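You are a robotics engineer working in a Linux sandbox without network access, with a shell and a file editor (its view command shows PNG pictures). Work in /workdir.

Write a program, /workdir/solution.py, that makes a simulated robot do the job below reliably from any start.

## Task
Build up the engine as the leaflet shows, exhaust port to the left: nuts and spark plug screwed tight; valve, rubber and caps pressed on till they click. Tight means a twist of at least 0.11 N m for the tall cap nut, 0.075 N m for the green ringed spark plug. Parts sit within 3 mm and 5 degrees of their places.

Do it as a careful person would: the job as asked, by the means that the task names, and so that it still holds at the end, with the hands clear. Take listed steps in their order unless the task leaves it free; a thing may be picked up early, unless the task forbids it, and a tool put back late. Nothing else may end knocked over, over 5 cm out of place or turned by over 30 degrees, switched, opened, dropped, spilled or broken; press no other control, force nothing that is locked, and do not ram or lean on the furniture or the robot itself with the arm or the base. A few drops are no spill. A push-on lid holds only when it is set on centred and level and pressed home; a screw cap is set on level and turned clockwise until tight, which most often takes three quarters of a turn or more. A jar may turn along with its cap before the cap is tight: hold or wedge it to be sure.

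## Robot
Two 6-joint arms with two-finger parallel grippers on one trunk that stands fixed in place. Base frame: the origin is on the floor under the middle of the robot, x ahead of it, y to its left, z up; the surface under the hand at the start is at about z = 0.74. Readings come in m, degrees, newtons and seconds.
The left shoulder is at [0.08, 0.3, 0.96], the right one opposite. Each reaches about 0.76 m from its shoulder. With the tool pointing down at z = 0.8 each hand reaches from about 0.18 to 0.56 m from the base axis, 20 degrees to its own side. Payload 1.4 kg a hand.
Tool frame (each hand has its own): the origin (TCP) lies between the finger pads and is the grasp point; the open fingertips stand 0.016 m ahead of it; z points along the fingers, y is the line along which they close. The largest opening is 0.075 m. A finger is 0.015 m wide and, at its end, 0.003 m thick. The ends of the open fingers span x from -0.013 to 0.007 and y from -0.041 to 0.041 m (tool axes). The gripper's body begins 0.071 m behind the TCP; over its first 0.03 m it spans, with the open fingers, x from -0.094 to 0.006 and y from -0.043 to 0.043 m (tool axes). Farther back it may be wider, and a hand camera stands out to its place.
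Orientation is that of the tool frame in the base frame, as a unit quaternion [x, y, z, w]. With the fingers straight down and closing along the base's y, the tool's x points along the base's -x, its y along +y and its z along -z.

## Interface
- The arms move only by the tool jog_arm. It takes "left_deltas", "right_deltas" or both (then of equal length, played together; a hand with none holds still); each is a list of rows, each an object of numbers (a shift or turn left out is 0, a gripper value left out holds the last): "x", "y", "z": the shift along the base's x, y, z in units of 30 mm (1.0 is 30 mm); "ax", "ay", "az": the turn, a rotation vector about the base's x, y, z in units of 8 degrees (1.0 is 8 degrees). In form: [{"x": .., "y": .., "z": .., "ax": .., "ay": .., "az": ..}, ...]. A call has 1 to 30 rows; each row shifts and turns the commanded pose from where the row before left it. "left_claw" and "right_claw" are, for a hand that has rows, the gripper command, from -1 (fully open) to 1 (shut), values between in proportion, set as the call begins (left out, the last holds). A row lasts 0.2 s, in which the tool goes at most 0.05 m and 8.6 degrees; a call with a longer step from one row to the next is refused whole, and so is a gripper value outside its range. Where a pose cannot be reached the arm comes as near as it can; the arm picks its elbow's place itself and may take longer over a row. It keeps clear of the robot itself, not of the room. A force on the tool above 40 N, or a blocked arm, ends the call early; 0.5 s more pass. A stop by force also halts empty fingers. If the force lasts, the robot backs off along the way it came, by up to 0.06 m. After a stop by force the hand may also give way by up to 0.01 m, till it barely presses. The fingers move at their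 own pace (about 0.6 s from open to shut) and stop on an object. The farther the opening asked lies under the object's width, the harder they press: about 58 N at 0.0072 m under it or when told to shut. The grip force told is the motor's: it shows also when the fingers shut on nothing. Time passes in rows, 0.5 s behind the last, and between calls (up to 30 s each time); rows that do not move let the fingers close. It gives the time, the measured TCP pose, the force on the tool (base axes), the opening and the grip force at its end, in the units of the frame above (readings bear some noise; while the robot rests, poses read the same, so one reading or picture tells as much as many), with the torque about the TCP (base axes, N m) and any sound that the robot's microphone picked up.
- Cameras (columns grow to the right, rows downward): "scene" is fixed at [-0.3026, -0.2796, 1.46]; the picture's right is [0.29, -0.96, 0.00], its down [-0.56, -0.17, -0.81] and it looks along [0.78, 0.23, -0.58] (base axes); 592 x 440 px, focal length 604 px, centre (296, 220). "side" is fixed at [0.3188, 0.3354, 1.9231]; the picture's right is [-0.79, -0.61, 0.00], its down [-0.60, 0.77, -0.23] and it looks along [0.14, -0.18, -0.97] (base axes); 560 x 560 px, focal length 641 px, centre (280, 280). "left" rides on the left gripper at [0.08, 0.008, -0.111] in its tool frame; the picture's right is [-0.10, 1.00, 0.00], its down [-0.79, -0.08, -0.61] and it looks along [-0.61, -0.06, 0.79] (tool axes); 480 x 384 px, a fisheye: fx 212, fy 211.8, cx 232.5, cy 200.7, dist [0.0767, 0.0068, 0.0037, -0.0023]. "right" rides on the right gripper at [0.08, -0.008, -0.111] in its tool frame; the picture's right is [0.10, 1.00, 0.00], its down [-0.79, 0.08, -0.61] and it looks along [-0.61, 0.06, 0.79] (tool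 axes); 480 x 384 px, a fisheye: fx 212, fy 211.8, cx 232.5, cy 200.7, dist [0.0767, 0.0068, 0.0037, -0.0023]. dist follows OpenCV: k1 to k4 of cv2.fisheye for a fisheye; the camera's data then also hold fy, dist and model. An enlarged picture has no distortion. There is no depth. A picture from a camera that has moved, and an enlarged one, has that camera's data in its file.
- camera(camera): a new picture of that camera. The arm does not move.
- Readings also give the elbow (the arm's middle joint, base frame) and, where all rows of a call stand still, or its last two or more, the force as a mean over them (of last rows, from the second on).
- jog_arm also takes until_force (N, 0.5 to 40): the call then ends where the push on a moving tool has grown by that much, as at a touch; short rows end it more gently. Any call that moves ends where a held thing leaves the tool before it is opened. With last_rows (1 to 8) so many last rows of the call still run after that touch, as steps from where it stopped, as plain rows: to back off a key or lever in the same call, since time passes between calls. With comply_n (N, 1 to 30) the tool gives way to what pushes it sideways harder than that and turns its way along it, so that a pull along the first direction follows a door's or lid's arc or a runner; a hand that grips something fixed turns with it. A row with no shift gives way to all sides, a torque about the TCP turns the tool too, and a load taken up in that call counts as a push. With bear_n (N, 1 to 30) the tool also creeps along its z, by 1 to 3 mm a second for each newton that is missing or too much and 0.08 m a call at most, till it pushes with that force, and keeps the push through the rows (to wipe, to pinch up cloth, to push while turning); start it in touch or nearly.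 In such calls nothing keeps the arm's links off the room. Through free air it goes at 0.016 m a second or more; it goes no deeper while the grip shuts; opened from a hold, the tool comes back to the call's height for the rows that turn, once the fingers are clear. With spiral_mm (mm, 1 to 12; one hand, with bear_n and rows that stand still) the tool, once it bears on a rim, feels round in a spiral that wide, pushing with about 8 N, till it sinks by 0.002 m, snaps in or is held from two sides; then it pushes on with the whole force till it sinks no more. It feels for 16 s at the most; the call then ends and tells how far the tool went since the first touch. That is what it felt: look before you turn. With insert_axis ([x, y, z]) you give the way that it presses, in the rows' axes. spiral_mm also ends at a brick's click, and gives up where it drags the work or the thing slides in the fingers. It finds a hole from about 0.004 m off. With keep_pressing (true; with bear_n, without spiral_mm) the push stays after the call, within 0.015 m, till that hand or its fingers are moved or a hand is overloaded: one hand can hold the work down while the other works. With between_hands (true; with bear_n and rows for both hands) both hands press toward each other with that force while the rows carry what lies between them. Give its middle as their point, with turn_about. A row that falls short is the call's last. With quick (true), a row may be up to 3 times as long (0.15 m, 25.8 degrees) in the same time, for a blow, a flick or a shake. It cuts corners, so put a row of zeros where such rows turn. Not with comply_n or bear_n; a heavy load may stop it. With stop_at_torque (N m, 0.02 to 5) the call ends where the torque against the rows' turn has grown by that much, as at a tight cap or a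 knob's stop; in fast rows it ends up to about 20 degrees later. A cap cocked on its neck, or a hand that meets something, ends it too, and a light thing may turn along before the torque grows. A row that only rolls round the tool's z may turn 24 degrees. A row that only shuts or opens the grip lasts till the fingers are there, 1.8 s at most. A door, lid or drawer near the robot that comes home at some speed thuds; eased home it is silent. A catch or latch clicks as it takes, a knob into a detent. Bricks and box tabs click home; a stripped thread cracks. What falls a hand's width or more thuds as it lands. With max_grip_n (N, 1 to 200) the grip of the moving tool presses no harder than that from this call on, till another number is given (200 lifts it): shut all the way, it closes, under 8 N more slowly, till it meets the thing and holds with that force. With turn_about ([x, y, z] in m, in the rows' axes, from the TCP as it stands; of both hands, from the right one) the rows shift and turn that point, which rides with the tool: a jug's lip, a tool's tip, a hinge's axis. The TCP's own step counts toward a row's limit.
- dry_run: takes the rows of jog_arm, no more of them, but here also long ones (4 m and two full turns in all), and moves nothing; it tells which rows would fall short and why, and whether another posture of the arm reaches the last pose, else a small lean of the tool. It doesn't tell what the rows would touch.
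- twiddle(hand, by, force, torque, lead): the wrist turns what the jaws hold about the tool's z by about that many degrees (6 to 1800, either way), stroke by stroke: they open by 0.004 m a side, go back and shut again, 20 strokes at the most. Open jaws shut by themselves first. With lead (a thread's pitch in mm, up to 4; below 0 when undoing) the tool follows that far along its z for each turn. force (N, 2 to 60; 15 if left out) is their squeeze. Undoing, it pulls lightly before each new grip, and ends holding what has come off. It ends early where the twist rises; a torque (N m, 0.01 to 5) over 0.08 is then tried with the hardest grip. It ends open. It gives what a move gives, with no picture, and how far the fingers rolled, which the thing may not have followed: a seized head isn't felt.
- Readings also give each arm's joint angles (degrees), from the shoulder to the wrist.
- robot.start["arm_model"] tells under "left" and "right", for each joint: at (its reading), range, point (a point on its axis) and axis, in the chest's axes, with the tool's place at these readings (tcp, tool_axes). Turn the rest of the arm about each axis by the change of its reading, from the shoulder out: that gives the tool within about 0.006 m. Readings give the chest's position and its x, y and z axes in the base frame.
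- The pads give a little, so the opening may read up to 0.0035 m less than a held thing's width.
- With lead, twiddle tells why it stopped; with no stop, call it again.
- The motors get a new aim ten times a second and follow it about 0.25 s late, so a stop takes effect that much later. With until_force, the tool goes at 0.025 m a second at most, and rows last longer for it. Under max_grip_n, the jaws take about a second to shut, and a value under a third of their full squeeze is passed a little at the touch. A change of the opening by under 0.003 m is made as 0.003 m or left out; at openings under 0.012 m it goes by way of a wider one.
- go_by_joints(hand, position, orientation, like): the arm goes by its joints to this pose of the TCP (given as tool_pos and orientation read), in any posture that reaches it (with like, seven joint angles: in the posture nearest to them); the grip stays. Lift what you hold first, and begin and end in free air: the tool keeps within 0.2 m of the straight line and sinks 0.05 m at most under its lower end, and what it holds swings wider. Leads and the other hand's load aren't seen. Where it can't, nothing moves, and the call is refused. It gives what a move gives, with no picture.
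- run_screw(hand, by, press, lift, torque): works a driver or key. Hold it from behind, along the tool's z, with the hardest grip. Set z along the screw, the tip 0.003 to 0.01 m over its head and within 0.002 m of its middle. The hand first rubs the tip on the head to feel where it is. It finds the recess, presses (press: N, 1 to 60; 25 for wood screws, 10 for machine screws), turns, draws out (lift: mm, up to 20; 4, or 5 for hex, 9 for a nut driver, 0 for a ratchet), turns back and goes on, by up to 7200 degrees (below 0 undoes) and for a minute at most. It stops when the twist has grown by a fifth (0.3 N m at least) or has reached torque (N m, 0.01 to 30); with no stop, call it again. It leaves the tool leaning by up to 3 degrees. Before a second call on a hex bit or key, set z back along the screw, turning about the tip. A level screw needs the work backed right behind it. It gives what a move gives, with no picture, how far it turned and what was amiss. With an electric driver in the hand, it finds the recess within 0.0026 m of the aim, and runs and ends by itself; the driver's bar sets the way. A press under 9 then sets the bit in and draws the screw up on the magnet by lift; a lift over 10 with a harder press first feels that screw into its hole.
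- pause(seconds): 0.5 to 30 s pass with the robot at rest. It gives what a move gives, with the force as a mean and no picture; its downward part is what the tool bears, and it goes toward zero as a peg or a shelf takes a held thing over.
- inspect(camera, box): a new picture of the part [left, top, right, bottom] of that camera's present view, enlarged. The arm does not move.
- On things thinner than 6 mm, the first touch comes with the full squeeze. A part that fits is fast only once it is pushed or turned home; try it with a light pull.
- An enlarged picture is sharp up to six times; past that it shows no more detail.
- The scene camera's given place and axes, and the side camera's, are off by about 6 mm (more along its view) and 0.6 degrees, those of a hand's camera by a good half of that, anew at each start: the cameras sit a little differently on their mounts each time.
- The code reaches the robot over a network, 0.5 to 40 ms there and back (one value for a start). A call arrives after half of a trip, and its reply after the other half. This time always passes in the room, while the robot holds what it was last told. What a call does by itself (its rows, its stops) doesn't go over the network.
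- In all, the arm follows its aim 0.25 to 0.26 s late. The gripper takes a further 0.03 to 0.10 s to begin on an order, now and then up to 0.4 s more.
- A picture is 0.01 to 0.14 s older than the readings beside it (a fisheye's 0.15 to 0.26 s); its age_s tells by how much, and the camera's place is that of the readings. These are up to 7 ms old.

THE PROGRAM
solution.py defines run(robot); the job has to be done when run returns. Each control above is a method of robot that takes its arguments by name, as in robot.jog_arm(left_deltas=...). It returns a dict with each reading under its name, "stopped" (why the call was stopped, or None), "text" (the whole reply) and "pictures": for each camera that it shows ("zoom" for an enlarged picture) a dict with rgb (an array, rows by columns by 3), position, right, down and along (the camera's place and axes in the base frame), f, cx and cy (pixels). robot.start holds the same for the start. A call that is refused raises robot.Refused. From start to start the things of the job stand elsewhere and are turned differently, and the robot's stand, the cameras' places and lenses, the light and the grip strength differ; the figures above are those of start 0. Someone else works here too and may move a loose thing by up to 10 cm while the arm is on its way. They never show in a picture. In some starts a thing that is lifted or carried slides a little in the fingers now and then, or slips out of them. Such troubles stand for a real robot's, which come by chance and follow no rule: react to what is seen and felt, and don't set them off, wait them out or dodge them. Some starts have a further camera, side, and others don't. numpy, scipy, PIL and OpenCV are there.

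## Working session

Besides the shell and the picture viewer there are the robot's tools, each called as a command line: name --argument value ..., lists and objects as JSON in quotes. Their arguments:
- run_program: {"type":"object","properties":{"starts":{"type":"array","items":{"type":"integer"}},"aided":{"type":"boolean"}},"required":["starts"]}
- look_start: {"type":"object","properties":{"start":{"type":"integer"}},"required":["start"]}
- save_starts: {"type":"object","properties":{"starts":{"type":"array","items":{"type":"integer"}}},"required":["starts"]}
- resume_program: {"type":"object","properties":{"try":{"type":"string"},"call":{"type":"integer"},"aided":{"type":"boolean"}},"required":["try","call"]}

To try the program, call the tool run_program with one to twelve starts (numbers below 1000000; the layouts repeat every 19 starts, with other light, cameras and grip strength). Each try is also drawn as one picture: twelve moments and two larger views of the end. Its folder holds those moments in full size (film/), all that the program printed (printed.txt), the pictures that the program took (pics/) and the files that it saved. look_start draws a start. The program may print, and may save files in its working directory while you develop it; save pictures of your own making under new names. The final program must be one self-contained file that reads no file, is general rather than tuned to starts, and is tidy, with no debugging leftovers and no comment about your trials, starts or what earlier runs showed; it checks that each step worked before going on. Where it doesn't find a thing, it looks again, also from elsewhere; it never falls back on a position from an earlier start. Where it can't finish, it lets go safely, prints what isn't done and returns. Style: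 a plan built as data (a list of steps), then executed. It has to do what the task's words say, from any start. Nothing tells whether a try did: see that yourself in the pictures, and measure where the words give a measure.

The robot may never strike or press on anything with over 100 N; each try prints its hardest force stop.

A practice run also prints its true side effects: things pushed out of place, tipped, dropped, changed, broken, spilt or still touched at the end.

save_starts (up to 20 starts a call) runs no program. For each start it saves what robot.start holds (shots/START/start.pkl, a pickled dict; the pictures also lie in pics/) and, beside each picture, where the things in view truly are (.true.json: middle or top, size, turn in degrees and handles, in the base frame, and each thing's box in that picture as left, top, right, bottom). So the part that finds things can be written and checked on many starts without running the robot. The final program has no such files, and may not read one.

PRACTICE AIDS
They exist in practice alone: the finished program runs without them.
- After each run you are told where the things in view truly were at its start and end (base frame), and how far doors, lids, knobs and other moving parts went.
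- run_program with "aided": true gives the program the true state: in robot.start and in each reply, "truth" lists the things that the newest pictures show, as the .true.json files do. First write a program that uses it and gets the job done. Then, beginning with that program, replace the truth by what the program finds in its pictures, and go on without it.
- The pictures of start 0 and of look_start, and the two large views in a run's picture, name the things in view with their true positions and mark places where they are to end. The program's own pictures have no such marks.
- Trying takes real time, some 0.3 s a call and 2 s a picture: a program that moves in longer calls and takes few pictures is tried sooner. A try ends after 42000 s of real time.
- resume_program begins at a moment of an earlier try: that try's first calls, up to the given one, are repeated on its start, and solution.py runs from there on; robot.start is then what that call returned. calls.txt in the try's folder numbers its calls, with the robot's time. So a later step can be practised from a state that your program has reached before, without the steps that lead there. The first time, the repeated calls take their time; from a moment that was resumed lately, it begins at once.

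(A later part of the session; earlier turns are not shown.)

```bash
cd /workdir; cat src/e_arm.py
```

```text
# ---------------------------------------------------------------- the room and the arms

class Body(Frame):
    """A thing with a shape and a pose."""

    def __init__(self, name, shape, T, parent=None, halo=-0.25 * MM):
        super().__init__(T, parent, shape)
        self.name, self.halo = name, halo

    def centre(self):
        return apply(self.world(), self.shape.middle)


def trunk_shape():
    s = Shape(10)
    s.box((-250, -431, 785), (160, 431, 865), "black")
    for side in (1, -1):
        s.lathe([(54, 850), (54, 1015)], "black", at(60, side * 300))
    s.box((-160, -50, 895), (-30, 50, 1500), "black")
    return s.finish()


class Room:
    """Everything that stands on or by the bench."""

    def __init__(self):
        self.trunk = Body("trunk", trunk_shape(), np.eye(4), halo=4 * MM)
        self.bodies = []
        self.engine = None
        self.walls = np.zeros((0, 4))
        self.clicks = 0

    def listen(self, reply):
        """Keep count of the parts that have clicked home, less those that have popped out again."""
        sounds = reply["text"].partition("heard")[2].partition("\n")[0]
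        self.clicks += sounds.count("snap") + sounds.count("click") - sounds.count("pop")

    def clearance(self, balls, skip=(), table=True):
        """The least gap between the balls (rows of x, y, z and radius) and the things."""
        balls = balls.reshape(-1, 4)
        least = (balls[:, 2] - balls[:, 3]).min() - TABLE if table else 1.0
        for wall in self.walls:
            least = min(least, (balls[:, :3] @ wall[:3] + wall[3] - balls[:, 3]).min())
        low, high = (balls[:, :3] - balls[:, 3:]).min(0), (balls[:, :3] + balls[:, 3:]).max(0)
        for body in self.bodies:
            centre = body.centre()
            if body not in skip and norm(centre - np.clip(centre, low, high)) < body.shape.radius + 0.04:
                least = min(least, body.shape.gap(apply(inv(body.world()), balls[:, :3]), balls[:, 3]))
        return least

    def touching(self, balls, skip):
        """For each set of balls: whether any of them is inside a thing."""
        hit = np.zeros(len(balls), bool)
        for body in self.bodies + [self.trunk]:
            near = np.linalg.norm(balls[:, 0, :3] - body.centre(), axis=1) < body.shape.radius + 0.22
            for chunk in np.array_split(np.flatnonzero(near & ~hit & (body not in skip)), len(balls) // 300 + 1):
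                points, radii = apply(inv(body.world()), balls[chunk, :, :3]), balls[chunk, :, 3]
                inside = np.linalg.norm(points - np.clip(points, body.shape.low, body.shape.high), axis=2) <= radii
                inside[inside] = body.shape.distance(points[inside]) < radii[inside]
                hit[chunk] = inside.any(1)
        return hit

    def floor(self, points):
        """The height of what there is to rest on under each point."""
        heights = np.full(points.shape[:-1], TABLE)
        for body in self.bodies:
            if body.shape.floors:
                local = apply(inv(body.world()), points)
                for x, y, wide, deep, top in body.shape.floors:
                    heights[(np.abs(local[..., 0] - x) < wide) & (np.abs(local[..., 1] - y) < deep)] = TABLE + top
        return heights

    def dropped(self, shape, T):
        """A pose, lowered or raised till the shape rests on something."""
        points = apply(T, shape.skin[:, :3])
        return shifted(T, Z * (self.floor(points) - points[:, 2]).max())


def carried(poses, balls):
    """Balls given in a frame, at each of its poses."""
    points = balls[:, :3] @ np.swapaxes(poses[..., :3, :3], -1, -2) + poses[..., None, :3, 3]
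    return np.concatenate([points, np.broadcast_to(balls[:, 3:], points.shape[:-1] + (1,))], -1)


def hand_balls(opening):
    """Balls that cover the hand; those far from the fingertips are padded, since their place is less sure."""
    finger = FINGER_BALLS + [0, opening / 2, 0, 0]
    balls = np.vstack([finger, finger * [1, -1, 1, 1], PALM_BALLS])
    balls[:, 3] += 0.03 * np.maximum(np.linalg.norm(balls[:, :3] * [1, 0, 1], axis=1) - 0.02, 0)
    return balls


def stance(yaw, pitch, roll=0.0):
    """Tool orientations that lean from straight down towards a heading, then roll about the fingers."""
    return turns(2, yaw) @ turns(1, -pitch) @ DOWN @ turns(2, roll)


def poses_of(positions, matrices):
    T = np.zeros(np.broadcast_shapes(np.shape(positions)[:-1], np.shape(matrices)[:-2]) + (4, 4))
    T[..., :3, :3], T[..., :3, 3], T[..., 3, 3] = matrices, positions, 1
    return T


FOLDED = np.radians([0, -55, 126, 56, 90, 0])
ROOM_TO_LIMITS = 4 * DEG
MOST_OPEN = 0.075
JOINT_COST = np.array([1.5, 1.0, 1.0, 0.6, 0.6, 0.4])
UNLOADED = np.array([True, False, False, False, True, True])
JITTER = np.array([0.08, 0.13, 0.17, 0.2, 0.2, 0.3]) * DEG
TUG = np.array([1.7, 1.15, 1.15, 1.15, 1.15, 1.15])
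STIFFNESS = np.array([80.0, 80.0, 80.0, 10.0, 10.0, 10.0])


class Arm:
    """One arm with its hand and camera. Poses are the true ones, as far as they are known."""

    def __init__(self, robot, side, room):
        self.robot, self.side, self.room = robot, side, room
        self.linkage = Linkage(robot.start, side)
        self.lens = robot.start["pictures"][side]
        self.other = self.load = self.command = None
        self.gripped = 0.0
        self.home = FOLDED
        self.fix, self.fixed_at = np.eye(4), FOLDED
        self.q, self.slack = FOLDED, np.zeros(6)
        self.adrift, self.bench = True, None
        self.boost, self.tugged = TUG, np.zeros(6)
        self.droop, self.drag, self.lessons = np.radians([0, -0.3, 0, 0, 0, 0]), np.zeros(6), np.zeros(6)
        self.read(robot.start)
        axes = rot(rotvec(np.c_[self.lens["right"], self.lens["down"], self.lens["along"]]))
        self.mount = inv(self.told) @ pose(self.lens["position"], axes)

    # ---- readings

    def read(self, reply):
        self.reply = reply
        self.told = pose(reply[self.side + "_tool_pos"], Rotation.from_quat(reply[self.side + "_orientation"]).as_matrix())
        before, self.q = self.q, self.linkage.angles(reply[self.side + "_joint angles"], self.told[:3, 3])
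        self.opening = float(reply[self.side + "_opening"])
        if self.command is None:
            self.command = self.q
        self.aim = self.command - self.burden(self.q)
        lead = self.aim - self.q
        loose = np.where(np.abs(lead) > 0.15 * DEG, np.sign(lead), self.slack + (self.q - before) / (0.16 * DEG))
        self.slack = np.clip(np.where(UNLOADED, loose, lead / self.friction(self.q)), -1, 1)
        self.hand = Frame(self.correction(self.q) @ self.modelled())
        self.fingers = [Body("finger", shape, pose((0, side * self.opening / 2, 0)), self.hand, 0.6 * MM)
                        for side, shape in FINGERS.items()]
        self.palm = Body("palm", PALM, np.eye(4), self.hand, 3 * MM)
        if self.load is not None:
            self.load.parent = self.hand

    def modelled(self):
        return self.linkage.true(self.q, self.slack)[2]

    def correction(self, q):
        """What the last sighting of the engine added to the model; it fades away from that posture."""
        share = math.exp(-(norm(q - self.fixed_at) / 0.6) ** 2)
        anchor = self.linkage.links(self.fixed_at)[2]
        return blend(anchor, self.fix @ anchor, share) @ inv(anchor)

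    def learn(self):
        """Keep what a fit has found of the hand's pose."""
        self.fix, self.fixed_at = self.hand.T @ inv(self.modelled()), self.q

    def postures(self, T):
        """The readings that give these poses of the hand, and the room left to the joints' limits."""
        middle = self.linkage.readings(T.reshape(-1, 4, 4)[-1])[0]
        return self.linkage.readings(inv(self.correction(middle)) @ T)

    def heft(self, q):
        """The torque with which each joint carries the load."""
        if self.load is None:
            return 0.0
        points, axes, T = self.linkage.links(q)
        centre = (T @ np.r_[apply(self.load.T, self.load.shape.middle), 1])[..., None, :3]
        return self.load.kind.weight * np.cross(axes, centre - points)[..., 2]

    def friction(self, q):
        """How far the command must be ahead of each joint to keep it moving."""
        degrees = np.array([0.48, 0.35, 0.6, 1.0, 0.95, 0.74]) + np.abs(self.linkage.weight(q)) * [0, 0.12, 0.08, 0.25, 0, 0]
        return (degrees + np.abs(self.heft(q)) * np.array([0, 0.18, 0.13, 0.7, 0.7, 0.7])) * DEG + self.drag

    def burden(self, q):
        """How far the command must be ahead of each joint to carry the arm and its load."""
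        return self.droop + self.heft(q) / STIFFNESS

    def relief(self, q):
        """How much of a great burden is left to the friction at rest: with the command too far ahead, the arm is stopped."""
        share = np.clip((abs(self.burden(q)[1:4].sum()) - 8.5 * DEG) / (6 * DEG), 0, 0.6)
        return share * self.friction(q) * np.sign(self.heft(q)) * ~UNLOADED

    # ---- keeping clear

    def limb_balls(self, q):
        points, axes, _ = self.linkage.true(q)
        back = unit(points[..., 2, :] - points[..., 3, :])
        knee = points[..., 2, :] + 0.055 * np.cross(axes[..., 2, :], back)
        spans = [(points[..., 1, :], points[..., 2, :], 5, 0.05), (knee, points[..., 3, :], 6, 0.045),
                 (points[..., 4, :], points[..., 4, :] - 0.06 * axes[..., 4, :], 3, 0.04)]
        return np.stack([np.concatenate([a + (b - a) * share, np.full(a.shape[:-1] + (1,), radius)], -1)
                         for a, b, count, radius in spans for share in np.linspace(0, 1, count)], -2)

    def outline(self, q):
        """A few coarse balls for the whole arm."""
        hand = np.array([(-0.04, 0, -0.15, 0.04), (-0.07, 0, -0.07, 0.06), (-0.02, 0, -0.07, 0.06),
                         (-0.01, 0, -0.015, 0.045), (0.04, 0, -0.122, 0.025), (0.088, 0, -0.122, 0.025)])
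        if self.load is not None:
            hand = np.vstack([hand, np.r_[apply(self.load.T, self.load.shape.middle), self.load.shape.radius]])
        return np.concatenate([self.limb_balls(q), carried(self.linkage.true(q)[2], hand)], -2)

    def apart(self, q, other_q):
        """The least gap between the arms, beyond that which the robot keeps by itself."""
        a, b = self.outline(q).reshape(-1, 1, 4), self.other.outline(other_q).reshape(1, -1, 4)
        return float((np.linalg.norm(a[..., :3] - b[..., :3], axis=2) - a[..., 3] - b[..., 3]).min()) - 0.022

    def clearance(self, q, opening=None, skip=(), table=True):
        """The least gap between the empty arm, in any of these postures, and the room or the trunk."""
        balls, limbs = hand_balls(self.opening if opening is None else opening), self.limb_balls(q)
        hand, told = carried(self.linkage.true(q)[2], balls), carried(self.linkage.links(q)[2], balls[:-6])
        outer = np.concatenate([part for one in (hand, told) for part in (one[..., ::4, :], one[..., -len(PALM_BALLS):, :])]
                               + [limbs[..., 6:, :] + [0, 0, 0, 0.01]], -2).reshape(-1, 4)
        least = min(self.room.trunk.shape.gap(outer[:, :3], outer[:, 3]) - 0.006,
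                    self.room.clearance(limbs[..., 3:, :], skip) - 0.006)
        return least if least < 0 else min(least, self.room.clearance(hand, skip, table))

    def free(self, path):
        """The least gap on a way through open space, the load and the other arm included."""
        skip = [self.load]
        least = min(self.apart(path, self.other.q), self.clearance(path, skip=skip))
        if self.load is not None and least > 0:
            load = carried(self.linkage.true(path)[2] @ self.load.T, self.load.shape.skin)
            outer = load.reshape(-1, 4)
            least = min(least, self.room.clearance(load, skip), self.room.trunk.shape.gap(outer[:, :3], outer[:, 3]))
        return least

    def divided(self, corners, shift, turn_by):
        """Postures along straight lines in joint space, close enough for the tool to move in such steps."""
        path = [corners[0][None]]
        for a, b in zip(corners, corners[1:]):
            T = self.linkage.links(np.linspace(a, b, 9))[2]
            steps = np.array([gap(P, Q) for P, Q in zip(T, T[1:])])
            count = 8 * max(np.linalg.norm(steps[:, :3], axis=1).max() / shift,
                            np.linalg.norm(steps[:, 3:], axis=1).max() / turn_by)
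            path.append(np.linspace(a, b, int(count) + 2)[1:])
        return np.vstack(path)

    def detours(self, start, goal):
        """Postures by way of which the arm may get round things, the likeliest first."""
        for lift, q in itertools.product((8, 16, 28), ((start + goal) / 2, start, goal)):
            yield q + np.array([0, -lift, 0, lift / 2, 0, 0]) * DEG
        folded = [np.r_[q[0], FOLDED[1:]] for q in (start, goal)]
        yield from folded
        chance = np.random.default_rng(0)
        for spread, q in zip(np.linspace(0.05, 0.5, 240), itertools.cycle([start, goal, start, goal] + folded)):
            yield q - [0, spread, 0, 0, 0, 0] + chance.normal(0, spread / 2, 6)

    def route(self, goal):
        """Corners in joint space of a free way to a posture. Ways are grown from both ends till they meet."""
        least = min(self.free(self.q[None]), self.free(goal[None]), 0.02) - 0.003
        low, high = (self.linkage.limits + [ROOM_TO_LIMITS, -ROOM_TO_LIMITS]).T

        def leads(way, q, to_end=False):
            path = self.divided([way[-1], q], 0.02, 8 * DEG)
            middle = path[3 * (len(way) == 1):len(path) - 3 * to_end]
            return (not len(middle) or self.free(middle) > max(least, 0.012)) and self.free(np.r_[path[:3], path[-3:]]) > least

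        if leads([self.q], goal, True):
            return [self.q, goal]
        sides = [[self.q]], [[goal]]
        for detour in self.detours(self.q, goal):
            q, found = np.clip(detour, np.maximum(low, [-2, -2, 0.5, -2, 0, -3]), high), []
            for ways in sides if self.free(q[None]) > max(least, 0.012) else ():
                near = ways[:1] + sorted(ways[1:], key=lambda way: norm(way[-1] - q))[:2]
                found += itertools.islice((way for way in near if leads(way, q)), 1)
                if found and found[-1][0] is ways[0][0]:
                    ways.append(found[-1] + [q])
            if len(found) == 2:
                return found[0] + [q] + found[1][::-1]
        raise Trouble(f"the {self.side} arm finds no free way")

    # ---- moving

    def play(self, aims, **options):
        """Command these postures, one a row. Tells why the arm stopped early, if it did."""
        rows, last, aims = [], self.linkage.links(self.command)[2], np.asarray(aims)
        for T in self.linkage.links(aims + self.burden(aims))[2]:
            step = gap(last, T)
            count = int(max(norm(step[:3]) / 0.049, norm(step[3:]) / (8.5 * DEG))) + 1
            values = np.r_[step[:3] / 0.03, step[3:] / (8 * DEG)] / count
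            for k in range(count):
                rows.append((dict(zip(("x", "y", "z", "ax", "ay", "az"), values.tolist())),
                             pose(last[:3, 3] + step[:3] * (k + 1) / count,
                                  rot(step[3:] * (k + 1) / count) @ last[:3, :3])))
            last = T
        for first in range(0, len(rows), 30):
            part = rows[first:first + 30]
            try:
                reply = self.robot.jog_arm(**{self.side + "_deltas": [row for row, _ in part]}, **options)
            except self.robot.Refused as refusal:
                return str(refusal)
            self.room.listen(reply)
            trouble = reply["stopped"] or ("out of reach" if "out of reach" in reply["text"] else None)
            self.command = None if trouble else self.linkage.solve(part[-1][1])[0]
            self.adrift |= bool(options)
            self.read(reply)
            self.other.read(reply)
            if trouble:
                self.adrift = self.other.adrift = True
                return trouble
        return None

    def follow(self, path, rest=2, push=0.0, free=False, wait=0, **options):
        """Go along postures, with the command ahead of each joint by its friction and by a push."""
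        path, self.tugged = np.vstack([self.q, path]), np.zeros(6)
        leads, lead = [], np.clip((self.aim - self.q) / self.friction(self.q), -1, 1)
        for k in range(1, len(path)):
            ahead = path[min(k + 2, len(path) - 1)] - path[k - 1]
            moving = np.minimum(np.abs(ahead) / (0.12 * DEG), 1) ** 2
            lead = moving * np.sign(ahead) + (1 - moving) * lead * 0.5
            leads.append(lead)
        aims = path[1:] + np.array(leads) * (self.friction(path[1:]) - self.linkage.errors[PLAY]) + push
        eased = [path[-1] - self.relief(path[-1])] if self.load is not None and self.load.kind.weight else []
        trouble = self.play(np.vstack([self.q] * wait + [aims] + [aims[-1]] * rest + eased), **options)
        record('follow', self, path)
        if trouble:
            raise Trouble(f"the {self.side} arm was stopped: {trouble}")
        if free and rest > 1 and not eased:
            way = np.sign(path[-1] - path[-2]) * (np.abs(path[-1] - path[-2]) > 0.2 * DEG)
            self.lessons += np.abs(way)
            change = np.abs(way) * np.clip(self.q - path[-1], -DEG, DEG) * np.maximum(1 / (self.lessons + 6), 0.04)
            self.droop, self.drag = self.droop - change, np.maximum(self.drag - change * way, -0.25 * DEG)

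    def travel(self, goal, rest=2):
        """Go through open space to a posture, slowly where it is narrow."""
        self.anchor()
        path = self.divided(self.route(goal), 0.04 if self.load is None else 0.032, 8 * DEG)
        pieces = [self.divided([a, b], 0.01, 2.5 * DEG)[1:] if self.free(np.linspace(a, b, 3)[1:]) < 0.014 else b
                  for a, b in zip(path, path[1:])]
        self.follow(np.vstack(pieces), rest, free=True)
        if np.abs(self.q - goal).max() > 6 * DEG:
            raise Trouble(f"the {self.side} arm did not get through")

    def anchor(self):
        """Set the command anew: the rows only add to it, and it strays at a stop or while the hand touches things."""
        if not self.adrift:
            return
        T = self.linkage.links(self.command)[2]
        try:
            reply = self.robot.go_by_joints(hand=self.side, position=T[:3, 3].tolist(),
                                            orientation=Rotation.from_matrix(T[:3, :3]).as_quat().tolist(),
                                            like=list(self.reply[self.side + "_joint angles"]))
        except self.robot.Refused:
            return
        self.adrift = False
        self.room.listen(reply)
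        self.read(reply)
        self.other.read(reply)

    def find_home(self):
        """Choose where the folded arm rests: as far to its side as the room is known to allow."""
        swivels = np.arange(0 if self.room.engine is None else 45, -31, -5) * DEG * np.sign(self.linkage.foot[1])
        self.home = max((np.r_[swivel, FOLDED[1:]] for swivel in swivels),
                        key=lambda q: min(self.clearance(q[None], MOST_OPEN, [self.load]), 0.015))

    def park(self):
        self.find_home()
        if np.abs(self.q - self.home).max() > 6 * DEG:
            self.travel(self.home, rest=0)

    def lift(self, shift, step=0.008, rest=2):
        """Go straight by a shift, or as much of it as the arm reaches. Tells whether it moved."""
        for share in (1, 0.7, 0.4):
            goal = shifted(self.hand.T, share * shift)
            if self.postures(goal)[1] > -DEG:
                self.glide(goal, step, rest)
                return True
        return False

    def retreat(self):
        """Lift the hand and its load till they are clear of things."""
        for _ in range(7):
            way = exit_way(self.hand.T) if self.load is None else Z
            if self.free(self.q[None]) > 0.006 or not self.lift(0.025 * way, rest=1):
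                return

    def glide(self, goal, step=0.012, rest=2, free=False):
        """Go straight to a pose."""
        way = gap(self.hand.T, goal)
        count = int(max(norm(way[:3]) / step, norm(way[3:]) / (500 * step * DEG))) + 1
        path, room = self.postures(np.array([blend(self.hand.T, goal, (k + 1) / count) for k in range(count)]))
        if room.min() < -3 * DEG:
            raise Trouble(f"the {self.side} arm cannot reach")
        self.follow(path, rest, free=free)

    def sinking(self, point):
        """The way in which a point of the hand goes down when the shoulder alone turns."""
        return unit(self.linkage.jacobian(self.q, point)[:3, 1])

    def nudge_by(self, error, point, weights):
        """Make up for a small shift and turn of a point of the hand, by a short tug on the fewest joints."""
        J, error, options = weights @ self.linkage.jacobian(self.q, point), weights @ error, []
        for chosen in itertools.product((0, 1), repeat=6):
            step = np.linalg.solve((J * chosen).T @ (J * chosen) + 1e-4 * np.eye(6), (J * chosen).T @ error)
            options.append((norm(error - J @ step) ** 2 + norm(J * chosen * JITTER) ** 2, step))
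        step = min(options[1:], key=lambda option: option[0])[1]
        way, start, play = np.sign(step), self.q, self.linkage.errors[PLAY]
        link = start + play * self.slack
        end, friction = link + step - play * way, self.friction(start) * way
        boost = np.where(way * self.tugged > 0, self.boost, TUG)
        tug, hold = (np.where(step, end + friction * share, self.aim) for share in (boost, 0.55))
        if self.play([tug, tug, hold]):
            self.anchor()
        share = (self.q + play * self.slack - link) / np.where(step, step, np.nan)
        trace('   step', self.side, step / DEG, 'share', share, 'boost', boost, 'friction', friction / DEG)
        boost = np.clip(boost + 0.12 * (share < 0.35) + 0.08 * (share < 0.1) - 0.16 * (share > 1.5), TUG - 0.3, TUG + 1.2)
        self.boost, self.tugged = np.where(step, boost, self.boost), np.where(step, way, self.tugged)

    def settle(self, goal, tolerance=1.2 * MM, tries=4):
        """Bring the fingertips close to where a pose puts them."""
        weights = np.diag([1, 1, 1, 0.02, 0.02, 0.02])
        for _ in range(tries):
            error = gap(self.hand.T, goal)
            trace('settle', weights @ error * 1000)
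            if norm(weights @ error) < tolerance:
                break
            self.nudge_by(error, self.hand.T[:3, 3], weights)

    def sink(self, point, depth):
        """Lower a point of the hand by turning the shoulder alone, which keeps it from straying sideways."""
        rate = -self.linkage.jacobian(self.q, point)[2, 1]
        end, lead = self.q[1] + depth / rate, self.friction(self.q)[1] * 1.1
        aims = np.tile(self.q + (self.aim - self.q) * 0.5, (6, 1))
        for _ in range(2 + bool(np.any(self.heft(self.q)))):
            aims[:, 1] = np.interp(range(6), (0, 4), (self.q[1], end)) + lead
            self.play(aims)
            trace('  sink', depth * 1000, 'short', (end - self.q[1]) * rate * 1000)
            if (end - self.q[1]) * rate < 2.5 * MM:
                break
            lead += min(end - self.q[1], 0.6 * DEG)
        self.adrift = True

    def leaning(self, force, point):
        """The lead of the command with which a point of the hand pushes with a force."""
        torque = self.linkage.jacobian(self.q, point)[:3].T @ force
        return torque / STIFFNESS

    def shake(self, point, radius, twist, force):
        """Stir a point of the hand round in small circles, and twist it to and fro, while it pushes down."""
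        shares = np.abs(np.sin(np.linspace(0, math.pi, 22)[1:])) ** 0.5
        circles = [shifted(about(point, rot(Z * twist * share * math.sin(k * 0.6))) @ self.hand.T,
                           radius * share * compass(k * math.pi / 4)) for k, share in enumerate(shares)]
        push = np.outer(np.maximum.accumulate(shares), self.leaning(-force * Z, point))
        self.follow(self.postures(np.array(circles))[0], rest=1, push=push)
        trace('  shake', force, G6(circles[-1], self.hand.T))
        self.play([self.q])

    def press(self, point, force):
        """Push a point of the hand down with a force, and ease off again."""
        self.anchor()
        start, lead = self.q, self.leaning(-force * Z, point)
        way = gap(*self.linkage.links(np.array([start, start + lead]))[2])
        shares = np.linspace(0, 1, min(int(max(norm(way[:3]) / 0.03, norm(way[3:]) / (6 * DEG))) + 2, 14))
        self.play(start + np.r_[shares[1:], 1, 1, shares[-2::-1]][:, None] * lead)
        self.adrift = True

    def claw(self, opening, force=200):
        """The order to open or shut the fingers; they press with this force at the most."""
        return {self.side + "_claw": float(np.clip(1 - 2 * opening / MOST_OPEN, -1, 1)), "max_grip_n": force}

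    def has_lost(self):
        return self.load is not None and self.opening < 0.4 * self.gripped

    def check_load(self):
        if self.has_lost():
            raise Trouble(f"the {self.load.name} has slipped out of the fingers")

    def jaws(self, opening, force=200, rows=1):
        return self.play([self.aim] * rows, **self.claw(opening, force))

    # ---- seeing

    def box_round(self, centre, half):
        """The box of the fisheye picture whose enlargement covers a square, given as slopes off the axis."""
        lens = self.lens
        matrix = np.array([[lens["f"], 0, lens["cx"]], [0, lens.get("fy", lens["f"]), lens["cy"]], [0, 0, 1.0]])
        dist, size = np.array(lens["dist"], float), lens["rgb"].shape[1::-1]
        corners = np.array([[-1, -1], [1, -1], [1, 1], [-1, 1.0]])
        pixels = cv2.fisheye.distortPoints((centre + half * corners)[None], matrix, dist)[0]
        box = np.array([max(pixels[0, 0], pixels[3, 0]), max(pixels[0, 1], pixels[1, 1]),
                        min(pixels[1, 0], pixels[2, 0]), min(pixels[2, 1], pixels[3, 1])])
        box[:2] = np.clip(box[:2], 0, np.array(size) - 20.0)
        box[2:] = np.clip(box[2:], box[:2] + 20, size)
        return box.tolist()

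    def picture(self, point, radius):
        """An enlarged picture of the ball round a point."""
        local = apply(inv(self.hand.T @ self.mount), point)
        depth = max(local[2], 0.03)
        half = min(max(radius * norm(local) / depth ** 2, 0.17), 1.1)
        reply = self.robot.inspect(camera=self.side, box=self.box_round(np.clip(local[:2] / depth, -1.3, 1.3), half))
        view = View(reply["pictures"]["zoom"], Frame(self.mount, self.hand))
        view.arm, view.covers = self, self.fingers + [self.palm]
        view.limbs = np.vstack([self.limb_balls(self.q)[:11], self.other.outline(self.other.q)])
        return view

    def cover(self):
        """The arm as another camera sees it."""
        return self.fingers + [self.palm, Body("camera", CAMERA, np.eye(4), self.hand, 2 * MM)]

    def viewpoints(self, point, far, rise, want=None):
        """Postures from which the camera sees a point past the fingers, the most convenient first."""
        outward = heading(point - self.linkage.foot)
        yaw, pitch, roll, distance = (a.ravel() for a in np.meshgrid(
            outward + np.arange(-180, 180, 15) * DEG, np.arange(90 - rise[1], 91 - rise[0], 8) * DEG,
            np.array([-70, -35, 0, 35, 70]) * DEG, np.linspace(*far, 4)))
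        R = stance(yaw, pitch, roll)
        eyes = point - R[:, :, 2] * distance[:, None]
        R = R @ turns(1, np.array(11 * DEG))
        q, room = self.linkage.readings(poses_of(eyes - R @ self.mount[:3, 3], R))
        cost = np.linalg.norm((q - self.q) * JOINT_COST, axis=1) + 8 * (distance - far[0])
        if want is not None:
            cost += want(eyes)
        order = [k for k in np.argsort(cost) if room[k] > 2 * ROOM_TO_LIMITS]
        return q[order], eyes[order]

    def face(self, point, far=(0.2, 0.32), rise=(35, 90), want=None, sees=None, avoid=None):
        """Take the camera to where it sees a point. Tells whether there is such a place."""
        ways = 0
        for q, eye in zip(*self.viewpoints(point, far, rise, want)):
            if avoid is not None and self.apart(q, avoid) < 0.008:
                continue
            if (sees is None or sees(eye)) and self.free(q[None]) > 0.025:
                try:
                    self.travel(q, rest=3)
                    return True
                except Trouble:
                    ways += 1
                    if ways > 2:
                        break
        return False
```

```bash
cd /workdir/dev; cat hk3.py; echo ------; cat x1.py | head -60; echo -----; cat x2.py; echo ----; cat main.py; echo ----; cat harness.py; echo; cat build.py
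```

```text
exec(open('hook.py').read().split('for n in map')[0])
for n,yaw in ((3,0),(3,20),(3,-20),(15,0),(17,0),(11,0),(0,0),(6,90),(0,30)):
    e=setup(n);p=e.loose(HEAD)[0];p.T=about(p.centre(),rot(Z*yaw*DEG))@p.T;t0=time.time();r=plan_rake(e.arms,p,[])
    o=p.centre()-e.arms[0].linkage.foot;here='r%.2f/%d'%(norm(o[:2]),wrap(heading(p.T[:3,1])-heading(o),math.pi)/DEG)
    if r:
        arm,T,s=r;q,room=arm.postures(T);print(n,here,'lean %.0f tilt %.0f'%(angle(T[:3,2],-Z)/DEG,np.degrees(np.arcsin(T[2,1]))),q/DEG,s*1000,'%.0fs'%(time.time()-t0),end=' ')
        p.T=shifted(p.T,s)
    else: print(n,here,None,end=' ')
    print(chain(e,p))
------
def upgrade(e):
    for b in e.room.bodies:
        if isinstance(b,Part) and not hasattr(b,'sure'): b.sure=True
def shots(tag,arm): show(arm.picture(apply(arm.hand.T,[0,0,.012]),.04),[],tag)
follow0=Arm.follow
def spy(arm,path,*a,**k):
    if 'push' in k: shots('before',arm)
    follow0(arm,path,*a,**k)
    if 'push' in k: shots('after',arm)
Arm.follow=spy
def script(robot,e):
    QUIET.update(['cand','found','mount'])
    p=e.renew(e.loose(HEAD)[0])
    arm,T,shift=plan_rake(e.arms,p,[]);before=p.centre()
    e.rake(p,arm,T,shift,8)
    p=e.renew(p);print('moved',(p.centre()-before)*1000,'of',shift*1000)
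-----
def upgrade(e):
    for b in e.room.bodies:
        if isinstance(b,Part) and not hasattr(b,'sure'): b.sure=True
    for a in e.arms:
        if not hasattr(a,'home'): a.find_home()
    if not hasattr(e.room,'clicks'): e.room.clicks=0
    e.raked=[]
def shots(tag,arm): show(arm.picture(apply(arm.hand.T,[0,0,.012]),.025),[],tag)
jaws0=Arm.jaws
def jaws(arm,opening,force=200,rows=1):
    if opening==0 and rows==7:
        T=arm.hand.T;shots('open',arm)
        for o in (7,5,3,1):
            jaws0(arm,o*MM,200,5);trace('ladder',o,arm.opening*1000,arm.reply[arm.side+'_grasp_force'],G6(T,arm.hand.T));shots(str(o),arm)
        return
    return jaws0(arm,opening,force,rows)
Arm.jaws=jaws
def script(robot,e):
    QUIET.update(['cand','found','mount','step'])
    p=e.renew(e.loose(HEAD)[0]);before=p.centre()
    m=plan_drag(e.arms[0],p);trace('plan',describe(e,[m]))
    e.drag(m,p)
    p=e.renew(p);print('moved',(p.centre()-before)*1000)
----
def upgrade(e):
    pass
def script(robot,e):
    global STATE
    QUIET.update(['cand','found','mount'])
    if e is None:
        e=STATE=Job(robot);assert e.prepare()
        print('found',[(b.name,(apply(inv(e.engine.T),b.centre())*1000).round().tolist(),round(angle(b.T[:3,2],Z)/DEG),round(float(b.merit),2)) for b in e.room.bodies[1:]])
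    failed=[];crashes=0;e.done=max(e.done,FIRST)
    while e.done<min(len(PLAN),LAST):
        try: e.work(PLAN[:LAST])
        except Exception:
            traceback.print_exc(file=sys.stdout);crashes+=1;checkpoint(e,'crash')
            if crashes<3: continue
        if e.done<min(len(PLAN),LAST):
            kind=PLAN[e.done].kind;failed.append((e.done,kind.name));print('FAILED',failed)
            if kind in (BARREL,HEAD,PLUG) or len(failed)>2: break
            e.done+=1+(kind is VALVE)
    e.persist('standing clear',e.stand_clear,4)
    print('END',e.done,failed)
FIRST=0;LAST=99
ATTEMPTS=6
----
import pickle,time,traceback,glob,os,sys
np.set_printoptions(precision=2,suppress=True,linewidth=170)
QUIET=set()
def trace(tag,*a):
    if tag.strip() not in QUIET: print(ROBOT.n,tag,*[f'{x:.2f}' if isinstance(x,float) else x for x in a])
def troubled(e,t):
    if not isinstance(t,Trouble): traceback.print_exc(file=sys.stdout)
    checkpoint(e,'trouble' if isinstance(t,Trouble) else 'crash')
def G6(a,b): return gap(a,b)*np.repeat([1000,1/DEG],3)
def said(r): return ' / '.join(l[:90] for l in r['text'].split('\n') if not l.startswith(('left','right','chest')))
def describe(e,moves): return [(m.arm.side,'hold %d lean %.0f'%(m.hold,angle(m.grasp[:3,2],-Z)/DEG*np.sign(-m.grasp[2,0])),'skew %.0f'%(norm(rotvec(m.skew[:3,:3]))/DEG),round(m.opening*1000),apply(inv(e.engine.T),m.goal[:3,3]).round(2).tolist(),round(m.goal[2,2],1).item()) for m in moves]
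def record(tag,arm,path):
    with open('moves.pkl','ab') as f: pickle.dump((tag,arm.side,path[-4:],arm.q,arm.aim,arm.linkage.weight(arm.q),arm.load.name if arm.load else None,np.r_[arm.reply[arm.side+'_ft_force'],arm.reply[arm.side+'_ft_torque']]),f)
class Counted:
    def __init__(s,robot): s.robot=robot;s.start=robot.start;s.Refused=robot.Refused;s.n=0;s.last=robot.start;s.log=[]
    def __getattr__(s,k):
        f=getattr(s.robot,k)
        def call(**a):
            s.n+=1;r=f(**a)
            if 't' in r: s.last=r
            with open('replies.pkl','ab') as o: pickle.dump((s.n,k,{**r,'pictures':{c:{**P,'rgb':None} for c,P in r.get('pictures',{}).items()}}),o)
            with open('replies.txt','a') as o: o.write(f"{s.n} {k} {({x:(len(y) if x.endswith('deltas') else y) for x,y in a.items()})} stopped={r.get('stopped')} | "+' / '.join(l for l in r['text'].split('\n') if not l.startswith(('left_','right_','chest')))+'\n')
            return r
        return call
def _named():
    g={k:v for k,v in globals().items() if isinstance(v,(type,Shape)) or callable(v) and getattr(v,'__module__',None)==__name__ or type(v).__name__ in('Kind','Sort')}
    for k,v in list(g.items()):
        if type(v).__name__ in('Kind','Sort'): g[k+'.shape']=v.shape
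    g.update({f'F{k}':v for k,v in FINGERS.items()})
    return g
def checkpoint(state,label=''):
    names={id(v):k for k,v in _named().items()};names[id(ROBOT)]='ROBOT'
    class P(pickle.Pickler):
        def persistent_id(s,o): return names.get(id(o))
    r=ROBOT.last
    with open(f"ck_{r['t']:.1f}_{ROBOT.n}.pkl",'wb') as f:
        pickle.dump((np.r_[r['left_tool_pos'],r['right_tool_pos']],ROBOT.n),f);P(f).dump(state)
    print(f"CK call {ROBOT.n} t {r['t']:.0f} cpu {time.process_time():.0f} {label}")
def load_ck(path,robot=None):
    names=_named();names['ROBOT']=robot
    class U(pickle.Unpickler):
        def persistent_load(s,k): return names[k]
    with open(path,'rb') as f:
        n=pickle.load(f)[1];return U(f).load(),n
def restore():
    r=ROBOT.start
    if r['t']==0: return None
    if 'SNAP' in globals(): return from_snap(*SNAP)[0]
    here=np.r_[r['left_tool_pos'],r['right_tool_pos']]
    files=[f for f in sorted(glob.glob("/workdir/runs/*/ck_*.pkl"),reverse=True) if abs(float(f.split('ck_')[1].split('_')[0])-r['t'])<3+r['t']*.01]
    best=min(files,key=lambda f:round(norm(pickle.load(open(f,'rb'))[0]-here)*1000+.2*abs(float(f.split('ck_')[1].split('_')[0])-r['t']),1))
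    state,ROBOT.n=load_ck(best,ROBOT);print('resumed',best,r['t'],(pickle.load(open(best,'rb'))[0]-here)*1000)
    if 'upgrade' in globals(): upgrade(state)
    for a in state.arms: a.read(r)
    return state
def pack(view,**kw):
    a=view.arm
    return dict(rgb=cv2.imencode('.png',view.rgb)[1],f=view.f,cx=view.centre[0]+.5,cy=view.centre[1]+.5,hand=view.frame.parent.T.copy(),mount=view.frame.T.copy(),
        side=a.side,opening=a.opening,q=a.q.copy(),oq=a.other.q.copy(),ohand=a.other.hand.T.copy(),oopening=a.other.opening,**kw)
def show(view,bodies,name='',covers=()):
    im=(255*(view.rgb[...,::-1]/255.)**(1/1.3)).astype(np.uint8).copy()
    for k,b in enumerate(bodies):
        n,p,a=visible(view,b,covers,250,border=0)
        for u,v in view.project(apply(b.world(),p)): cv2.circle(im,(int(round(u*4)),int(round(v*4))),3,[(0,255,0),(255,255,0),(255,0,255),(0,255,255)][k%4],-1,cv2.LINE_AA,2)
    cv2.putText(im,f'{ROBOT.n} {name}',(4,14),0,.5,(0,255,255),1);cv2.imwrite(f'v{ROBOT.n:04d}_{len(glob.glob(f"v{ROBOT.n:04d}*"))}.jpg',im)
def run(robot):
    global ROBOT
    ROBOT=Counted(robot);out=sys.stdout;sys.stdout=open('log.txt','w',buffering=1)
    global STATE
    STATE=restore()
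    try: script(ROBOT,STATE)
    except Exception:
        traceback.print_exc(file=sys.stdout)
        if STATE is not None: checkpoint(STATE,'crash')
    sys.stdout.close();sys.stdout=out;print(''.join(open('log.txt').readlines()[-2:])[-200:])
SHAPES={}
def snap(tag,e,args):
    names={id(v):k for k,v in _named().items()};names[id(ROBOT)]='ROBOT'
    class P(pickle.Pickler):
        def persistent_id(s,o):
            if id(o) in names: return names[id(o)]
            if isinstance(o,np.ndarray) and o.dtype==np.uint8 and o.size>50000: return ('blank',o.shape)
            if isinstance(o,Shape):
                if id(o) not in SHAPES:
                    SHAPES[id(o)]=(len(SHAPES),o)
                    with open('shapes.pkl','ab') as f: pickle.dump(o.__dict__,f)
                return ('shape',SHAPES[id(o)][0])
    import io,zlib
    b=io.BytesIO();P(b).dump((e,args))
    with open('snaps.pkl','ab') as f: pickle.dump((tag,ROBOT.n,getattr(e,'done',0),zlib.compress(b.getvalue(),3)),f)
def _wrap(cls,name):
    f=getattr(cls,name)
    def g(self,*a,**k):
        if 'ROBOT' in globals() and not globals().get('OFFLINE'): snap(name,self,(a,k))
        return f(self,*a,**k)
    setattr(cls,name,g)
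for _n in ('line_up','orient','examine','examine_load','locate','gauge','get_level','look_at','moves','search','stroke','put_down','triangulate'): _wrap(Job,_n)
def from_snap(run,n):
    """state of the last snapshot taken at call n of a run"""
    import io,zlib
    def every(path):
        with open(f'/workdir/runs/{run}/{path}','rb') as f:
            while 1:
                try: yield pickle.load(f)
                except EOFError: return
    shapes=[]
    for d in every('shapes.pkl'): o=Shape.__new__(Shape);o.__dict__.update(d);shapes.append(o)
    x=[x for x in every('snaps.pkl') if x[1]==n][0];names=_named();names['ROBOT']=ROBOT
    class U(pickle.Unpickler):
        def persistent_load(u,k): return (np.zeros(k[1],np.uint8) if k[0]=='blank' else shapes[k[1]]) if isinstance(k,tuple) else names[k]
    e,(a,k)=U(io.BytesIO(zlib.decompress(x[3]))).load();ROBOT.n=n
    if 'upgrade' in globals(): upgrade(e)
    for arm in e.arms: arm.read(ROBOT.start)
    return e,a

import sys,glob
parts=sorted(glob.glob('/workdir/src/[a-z]*_*.py'))
s=''.join(open(f).read() for f in parts)
for f in sys.argv[1:]: s+='\n'+open(f).read()
compile(s,'solution.py','exec')
open('/workdir/solution.py','w').write(s)
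import subprocess;subprocess.run(["python3","/workdir/dev/names.py"])
```

```bash
cd /workdir; sed -n 274,310p src/g_parts.py
```

```text
        """Rule out at once the holds in which the hand is plainly inside something."""
        for hold, width in enumerate(self.widths):
            able = np.flatnonzero(np.isfinite(self.costs[hold]))
            balls = hand_balls(width + 2 * MARGINS[-1])
            balls = carried(self.tool(hold, able), np.vstack([balls[:-len(PALM_BALLS):5], balls[-len(PALM_BALLS):]]))
            self.costs[hold, able[self.arm.room.touching(balls, [self.part])]] = np.inf
        return self

    def check(self, hold, spin):
        """Add what the things round about cost."""
        T, best, askew = self.tool(hold, spin), np.inf, self.askew[spin] > 0
        rise = self.rise * exit_way(T)
        path = self.arm.linkage.readings(np.array([shifted(T, k * rise) for k in (0, 0.3, 1)]))[0]
        shut = min(self.arm.room.clearance(carried(T, hand_balls(self.widths[hold])), [self.part], table=False),
                   self.arm.apart(path, self.arm.other.home) - 0.005)
        for margin in (11 * MM,) * int(askew) + MARGINS if self.taking else MARGINS[-1:]:
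            opening = min(self.widths[hold] + 2 * margin, MOST_OPEN)
            balls = carried(T, hand_balls(opening))
            least = min(shut, self.arm.clearance(path, opening, [] if askew else [self.part], table=False)) + self.leeway
            if least > 0 and (balls[:, 2] - balls[:, 3]).min() + self.leeway > TABLE:
                cost = 2 * math.exp(-least / (2.5 * MM)) + self.taking * max(MARGINS[0] - margin, 0) * 120
                if cost < best:
                    best, self.openings[hold, spin] = cost, opening
            if least > 6 * MM or least < -9 * MM:
                break
        if best < np.inf:
            arrival = self.arm.clearance(path[-1:], self.openings[hold, spin], [self.part], table=False)
            best += (1.5 if self.taking else 3) * self.hidden(T, rise) + 3 * math.exp(-arrival / (6 * MM))
        self.costs[hold, spin] += best
        self.openings[hold, spin] = max(self.openings[hold, spin], MM)

    def hidden(self, T, rise):
        """The share of the part that other things hide from the hand's camera, shortly before the hand is at a pose."""
        room, eye = self.arm.room, apply(T, self.arm.mount[:3, 3])
        ring = apply(self.T, self.kind.shape.middle) + level(polygon(0.5 * self.kind.shape.radius, 5), 0)
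        covers = [body for body in room.bodies if body is not self.part] + [room.trunk]
        gate = max(norm(rise) - 0.022, 0) * unit(rise)
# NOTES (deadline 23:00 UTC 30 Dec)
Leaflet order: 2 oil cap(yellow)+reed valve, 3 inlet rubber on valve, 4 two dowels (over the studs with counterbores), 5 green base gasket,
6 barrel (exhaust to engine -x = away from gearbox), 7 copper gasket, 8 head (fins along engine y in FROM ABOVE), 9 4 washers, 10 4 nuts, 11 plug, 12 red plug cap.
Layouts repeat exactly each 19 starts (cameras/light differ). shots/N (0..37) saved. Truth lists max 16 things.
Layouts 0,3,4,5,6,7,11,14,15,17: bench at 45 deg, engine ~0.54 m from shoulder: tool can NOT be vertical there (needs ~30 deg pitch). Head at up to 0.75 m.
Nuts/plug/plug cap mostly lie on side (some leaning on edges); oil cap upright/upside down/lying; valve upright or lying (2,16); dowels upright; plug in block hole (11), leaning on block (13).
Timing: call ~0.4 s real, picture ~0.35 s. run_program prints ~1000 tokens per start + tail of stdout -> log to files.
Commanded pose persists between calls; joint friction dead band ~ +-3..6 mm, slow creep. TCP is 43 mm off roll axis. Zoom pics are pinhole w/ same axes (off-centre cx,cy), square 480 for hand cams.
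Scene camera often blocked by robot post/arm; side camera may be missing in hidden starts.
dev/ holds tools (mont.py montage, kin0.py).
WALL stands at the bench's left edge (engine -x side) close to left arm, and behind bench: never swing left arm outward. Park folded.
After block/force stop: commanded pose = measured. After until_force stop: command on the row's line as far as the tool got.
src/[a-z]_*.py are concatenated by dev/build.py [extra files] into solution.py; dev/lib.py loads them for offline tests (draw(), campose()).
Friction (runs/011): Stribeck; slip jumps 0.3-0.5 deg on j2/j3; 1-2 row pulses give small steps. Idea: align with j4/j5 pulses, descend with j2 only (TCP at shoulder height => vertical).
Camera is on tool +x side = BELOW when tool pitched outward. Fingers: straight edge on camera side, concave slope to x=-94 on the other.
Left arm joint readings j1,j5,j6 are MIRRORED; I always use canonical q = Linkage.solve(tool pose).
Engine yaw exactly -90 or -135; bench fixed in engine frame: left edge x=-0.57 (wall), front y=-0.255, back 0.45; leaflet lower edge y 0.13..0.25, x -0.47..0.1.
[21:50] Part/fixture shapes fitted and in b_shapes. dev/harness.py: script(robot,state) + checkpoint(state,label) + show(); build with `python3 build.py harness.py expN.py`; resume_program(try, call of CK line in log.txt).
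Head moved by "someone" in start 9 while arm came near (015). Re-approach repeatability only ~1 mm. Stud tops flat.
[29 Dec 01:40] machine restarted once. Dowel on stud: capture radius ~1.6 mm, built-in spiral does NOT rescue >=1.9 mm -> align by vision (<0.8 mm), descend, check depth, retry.
dev/lay9.py: hard-coded layout 9 + plan() helper for physics tests. src/h_skills.py: take / line_up / insert.
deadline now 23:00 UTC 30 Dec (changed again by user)
[29 Dec] tracked command was 2.5 mm off (start offset/drift) -> anchor at start, after stops (both arms). Elbow 1.4 mm/deg when stretched. FT cannot give the lead. dev/snaps.py: Run('058').load/redo; harness SNAP=(run,n)
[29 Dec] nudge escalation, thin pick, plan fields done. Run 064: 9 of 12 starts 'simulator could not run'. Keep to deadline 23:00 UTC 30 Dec
[29 Dec 09:00] sandbox RAM 4 GB: survey peak cut 450->230 MB (12 parallel runs died). Fixed blind line_up (own camera cover). Gaskets: no skew, stopovers on rack. arm-arm margin 22 mm.
dev/t62.py (bash par.sh t62.py; ONLY=head) = offline feasibility; dev/vs.py RUN 612-638 cols scale = overlay sheet in /tmp/a.png. Resuming a resumed try diverged once (063).
[29 Dec 10:00] gearbox model refitted (false edges caused mis-lock); line_up takes wide+close; shake when stuck; watcher search unlimited; dev main continues past failed steps. ~1.2 s real per call, starts run in parallel
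[29 Dec 13:10] run 066 analysis: watcher arm creeps 3 mm (must re-read both arms); dowel tilt mirror ambiguity; strokes drift 0.4 mm each till fingers miss. dev/scr.py RUN = screw digest; . dev/seg.sh; seg START a b (066 log segment). A 12-start batch = 3 h.
[29 Dec 14:00] upside-down oil cap: let go tipped at 108 deg. screw code verified (068). Batch 069 = starts 20-37
[29 Dec] batch 069: 21,28,30,37 whole job OK (first successes); 22 nut flagged but seated
## ctx 11 (29 Dec 17:00-)
- barrel corner holds (work well), washer holds centred, Part.rested, trunk model = visual one (160, 865), retry with the load kept at another spin, rake with rolls.
- start numbers used: 0-18, 20-25, 27, 28, 30, 33, 34, 36-39, 41-44, 46, 49, 50, 52-56, 58, 61, 62, 71, 72, 74
## ctx 12 (Tue 20:50 UTC)
- added: slow travel in narrow places, arrival cost, look_at rounds + tumbled poses, oil cap rest 62, real run(); bak/src_075 = batch 075
## ctx 13 (Tue 23:00 UTC)
- 075: 11/12 OK; 78 failed: left home inside wall keep-out -> find_home. Added net click count, stroke cut short when forced aside, rake variation. Batch 076 = 76,77,97,80,81,82,91,92,98,102,103,105
- 076: 9/12 OK; 92 nut 5 mm high, 98 head out of reach, 105 barrel port wrong by 90 (silent!)
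- port: votes with background model (dev/port5.py tests), unsure -> put aside and look again
```

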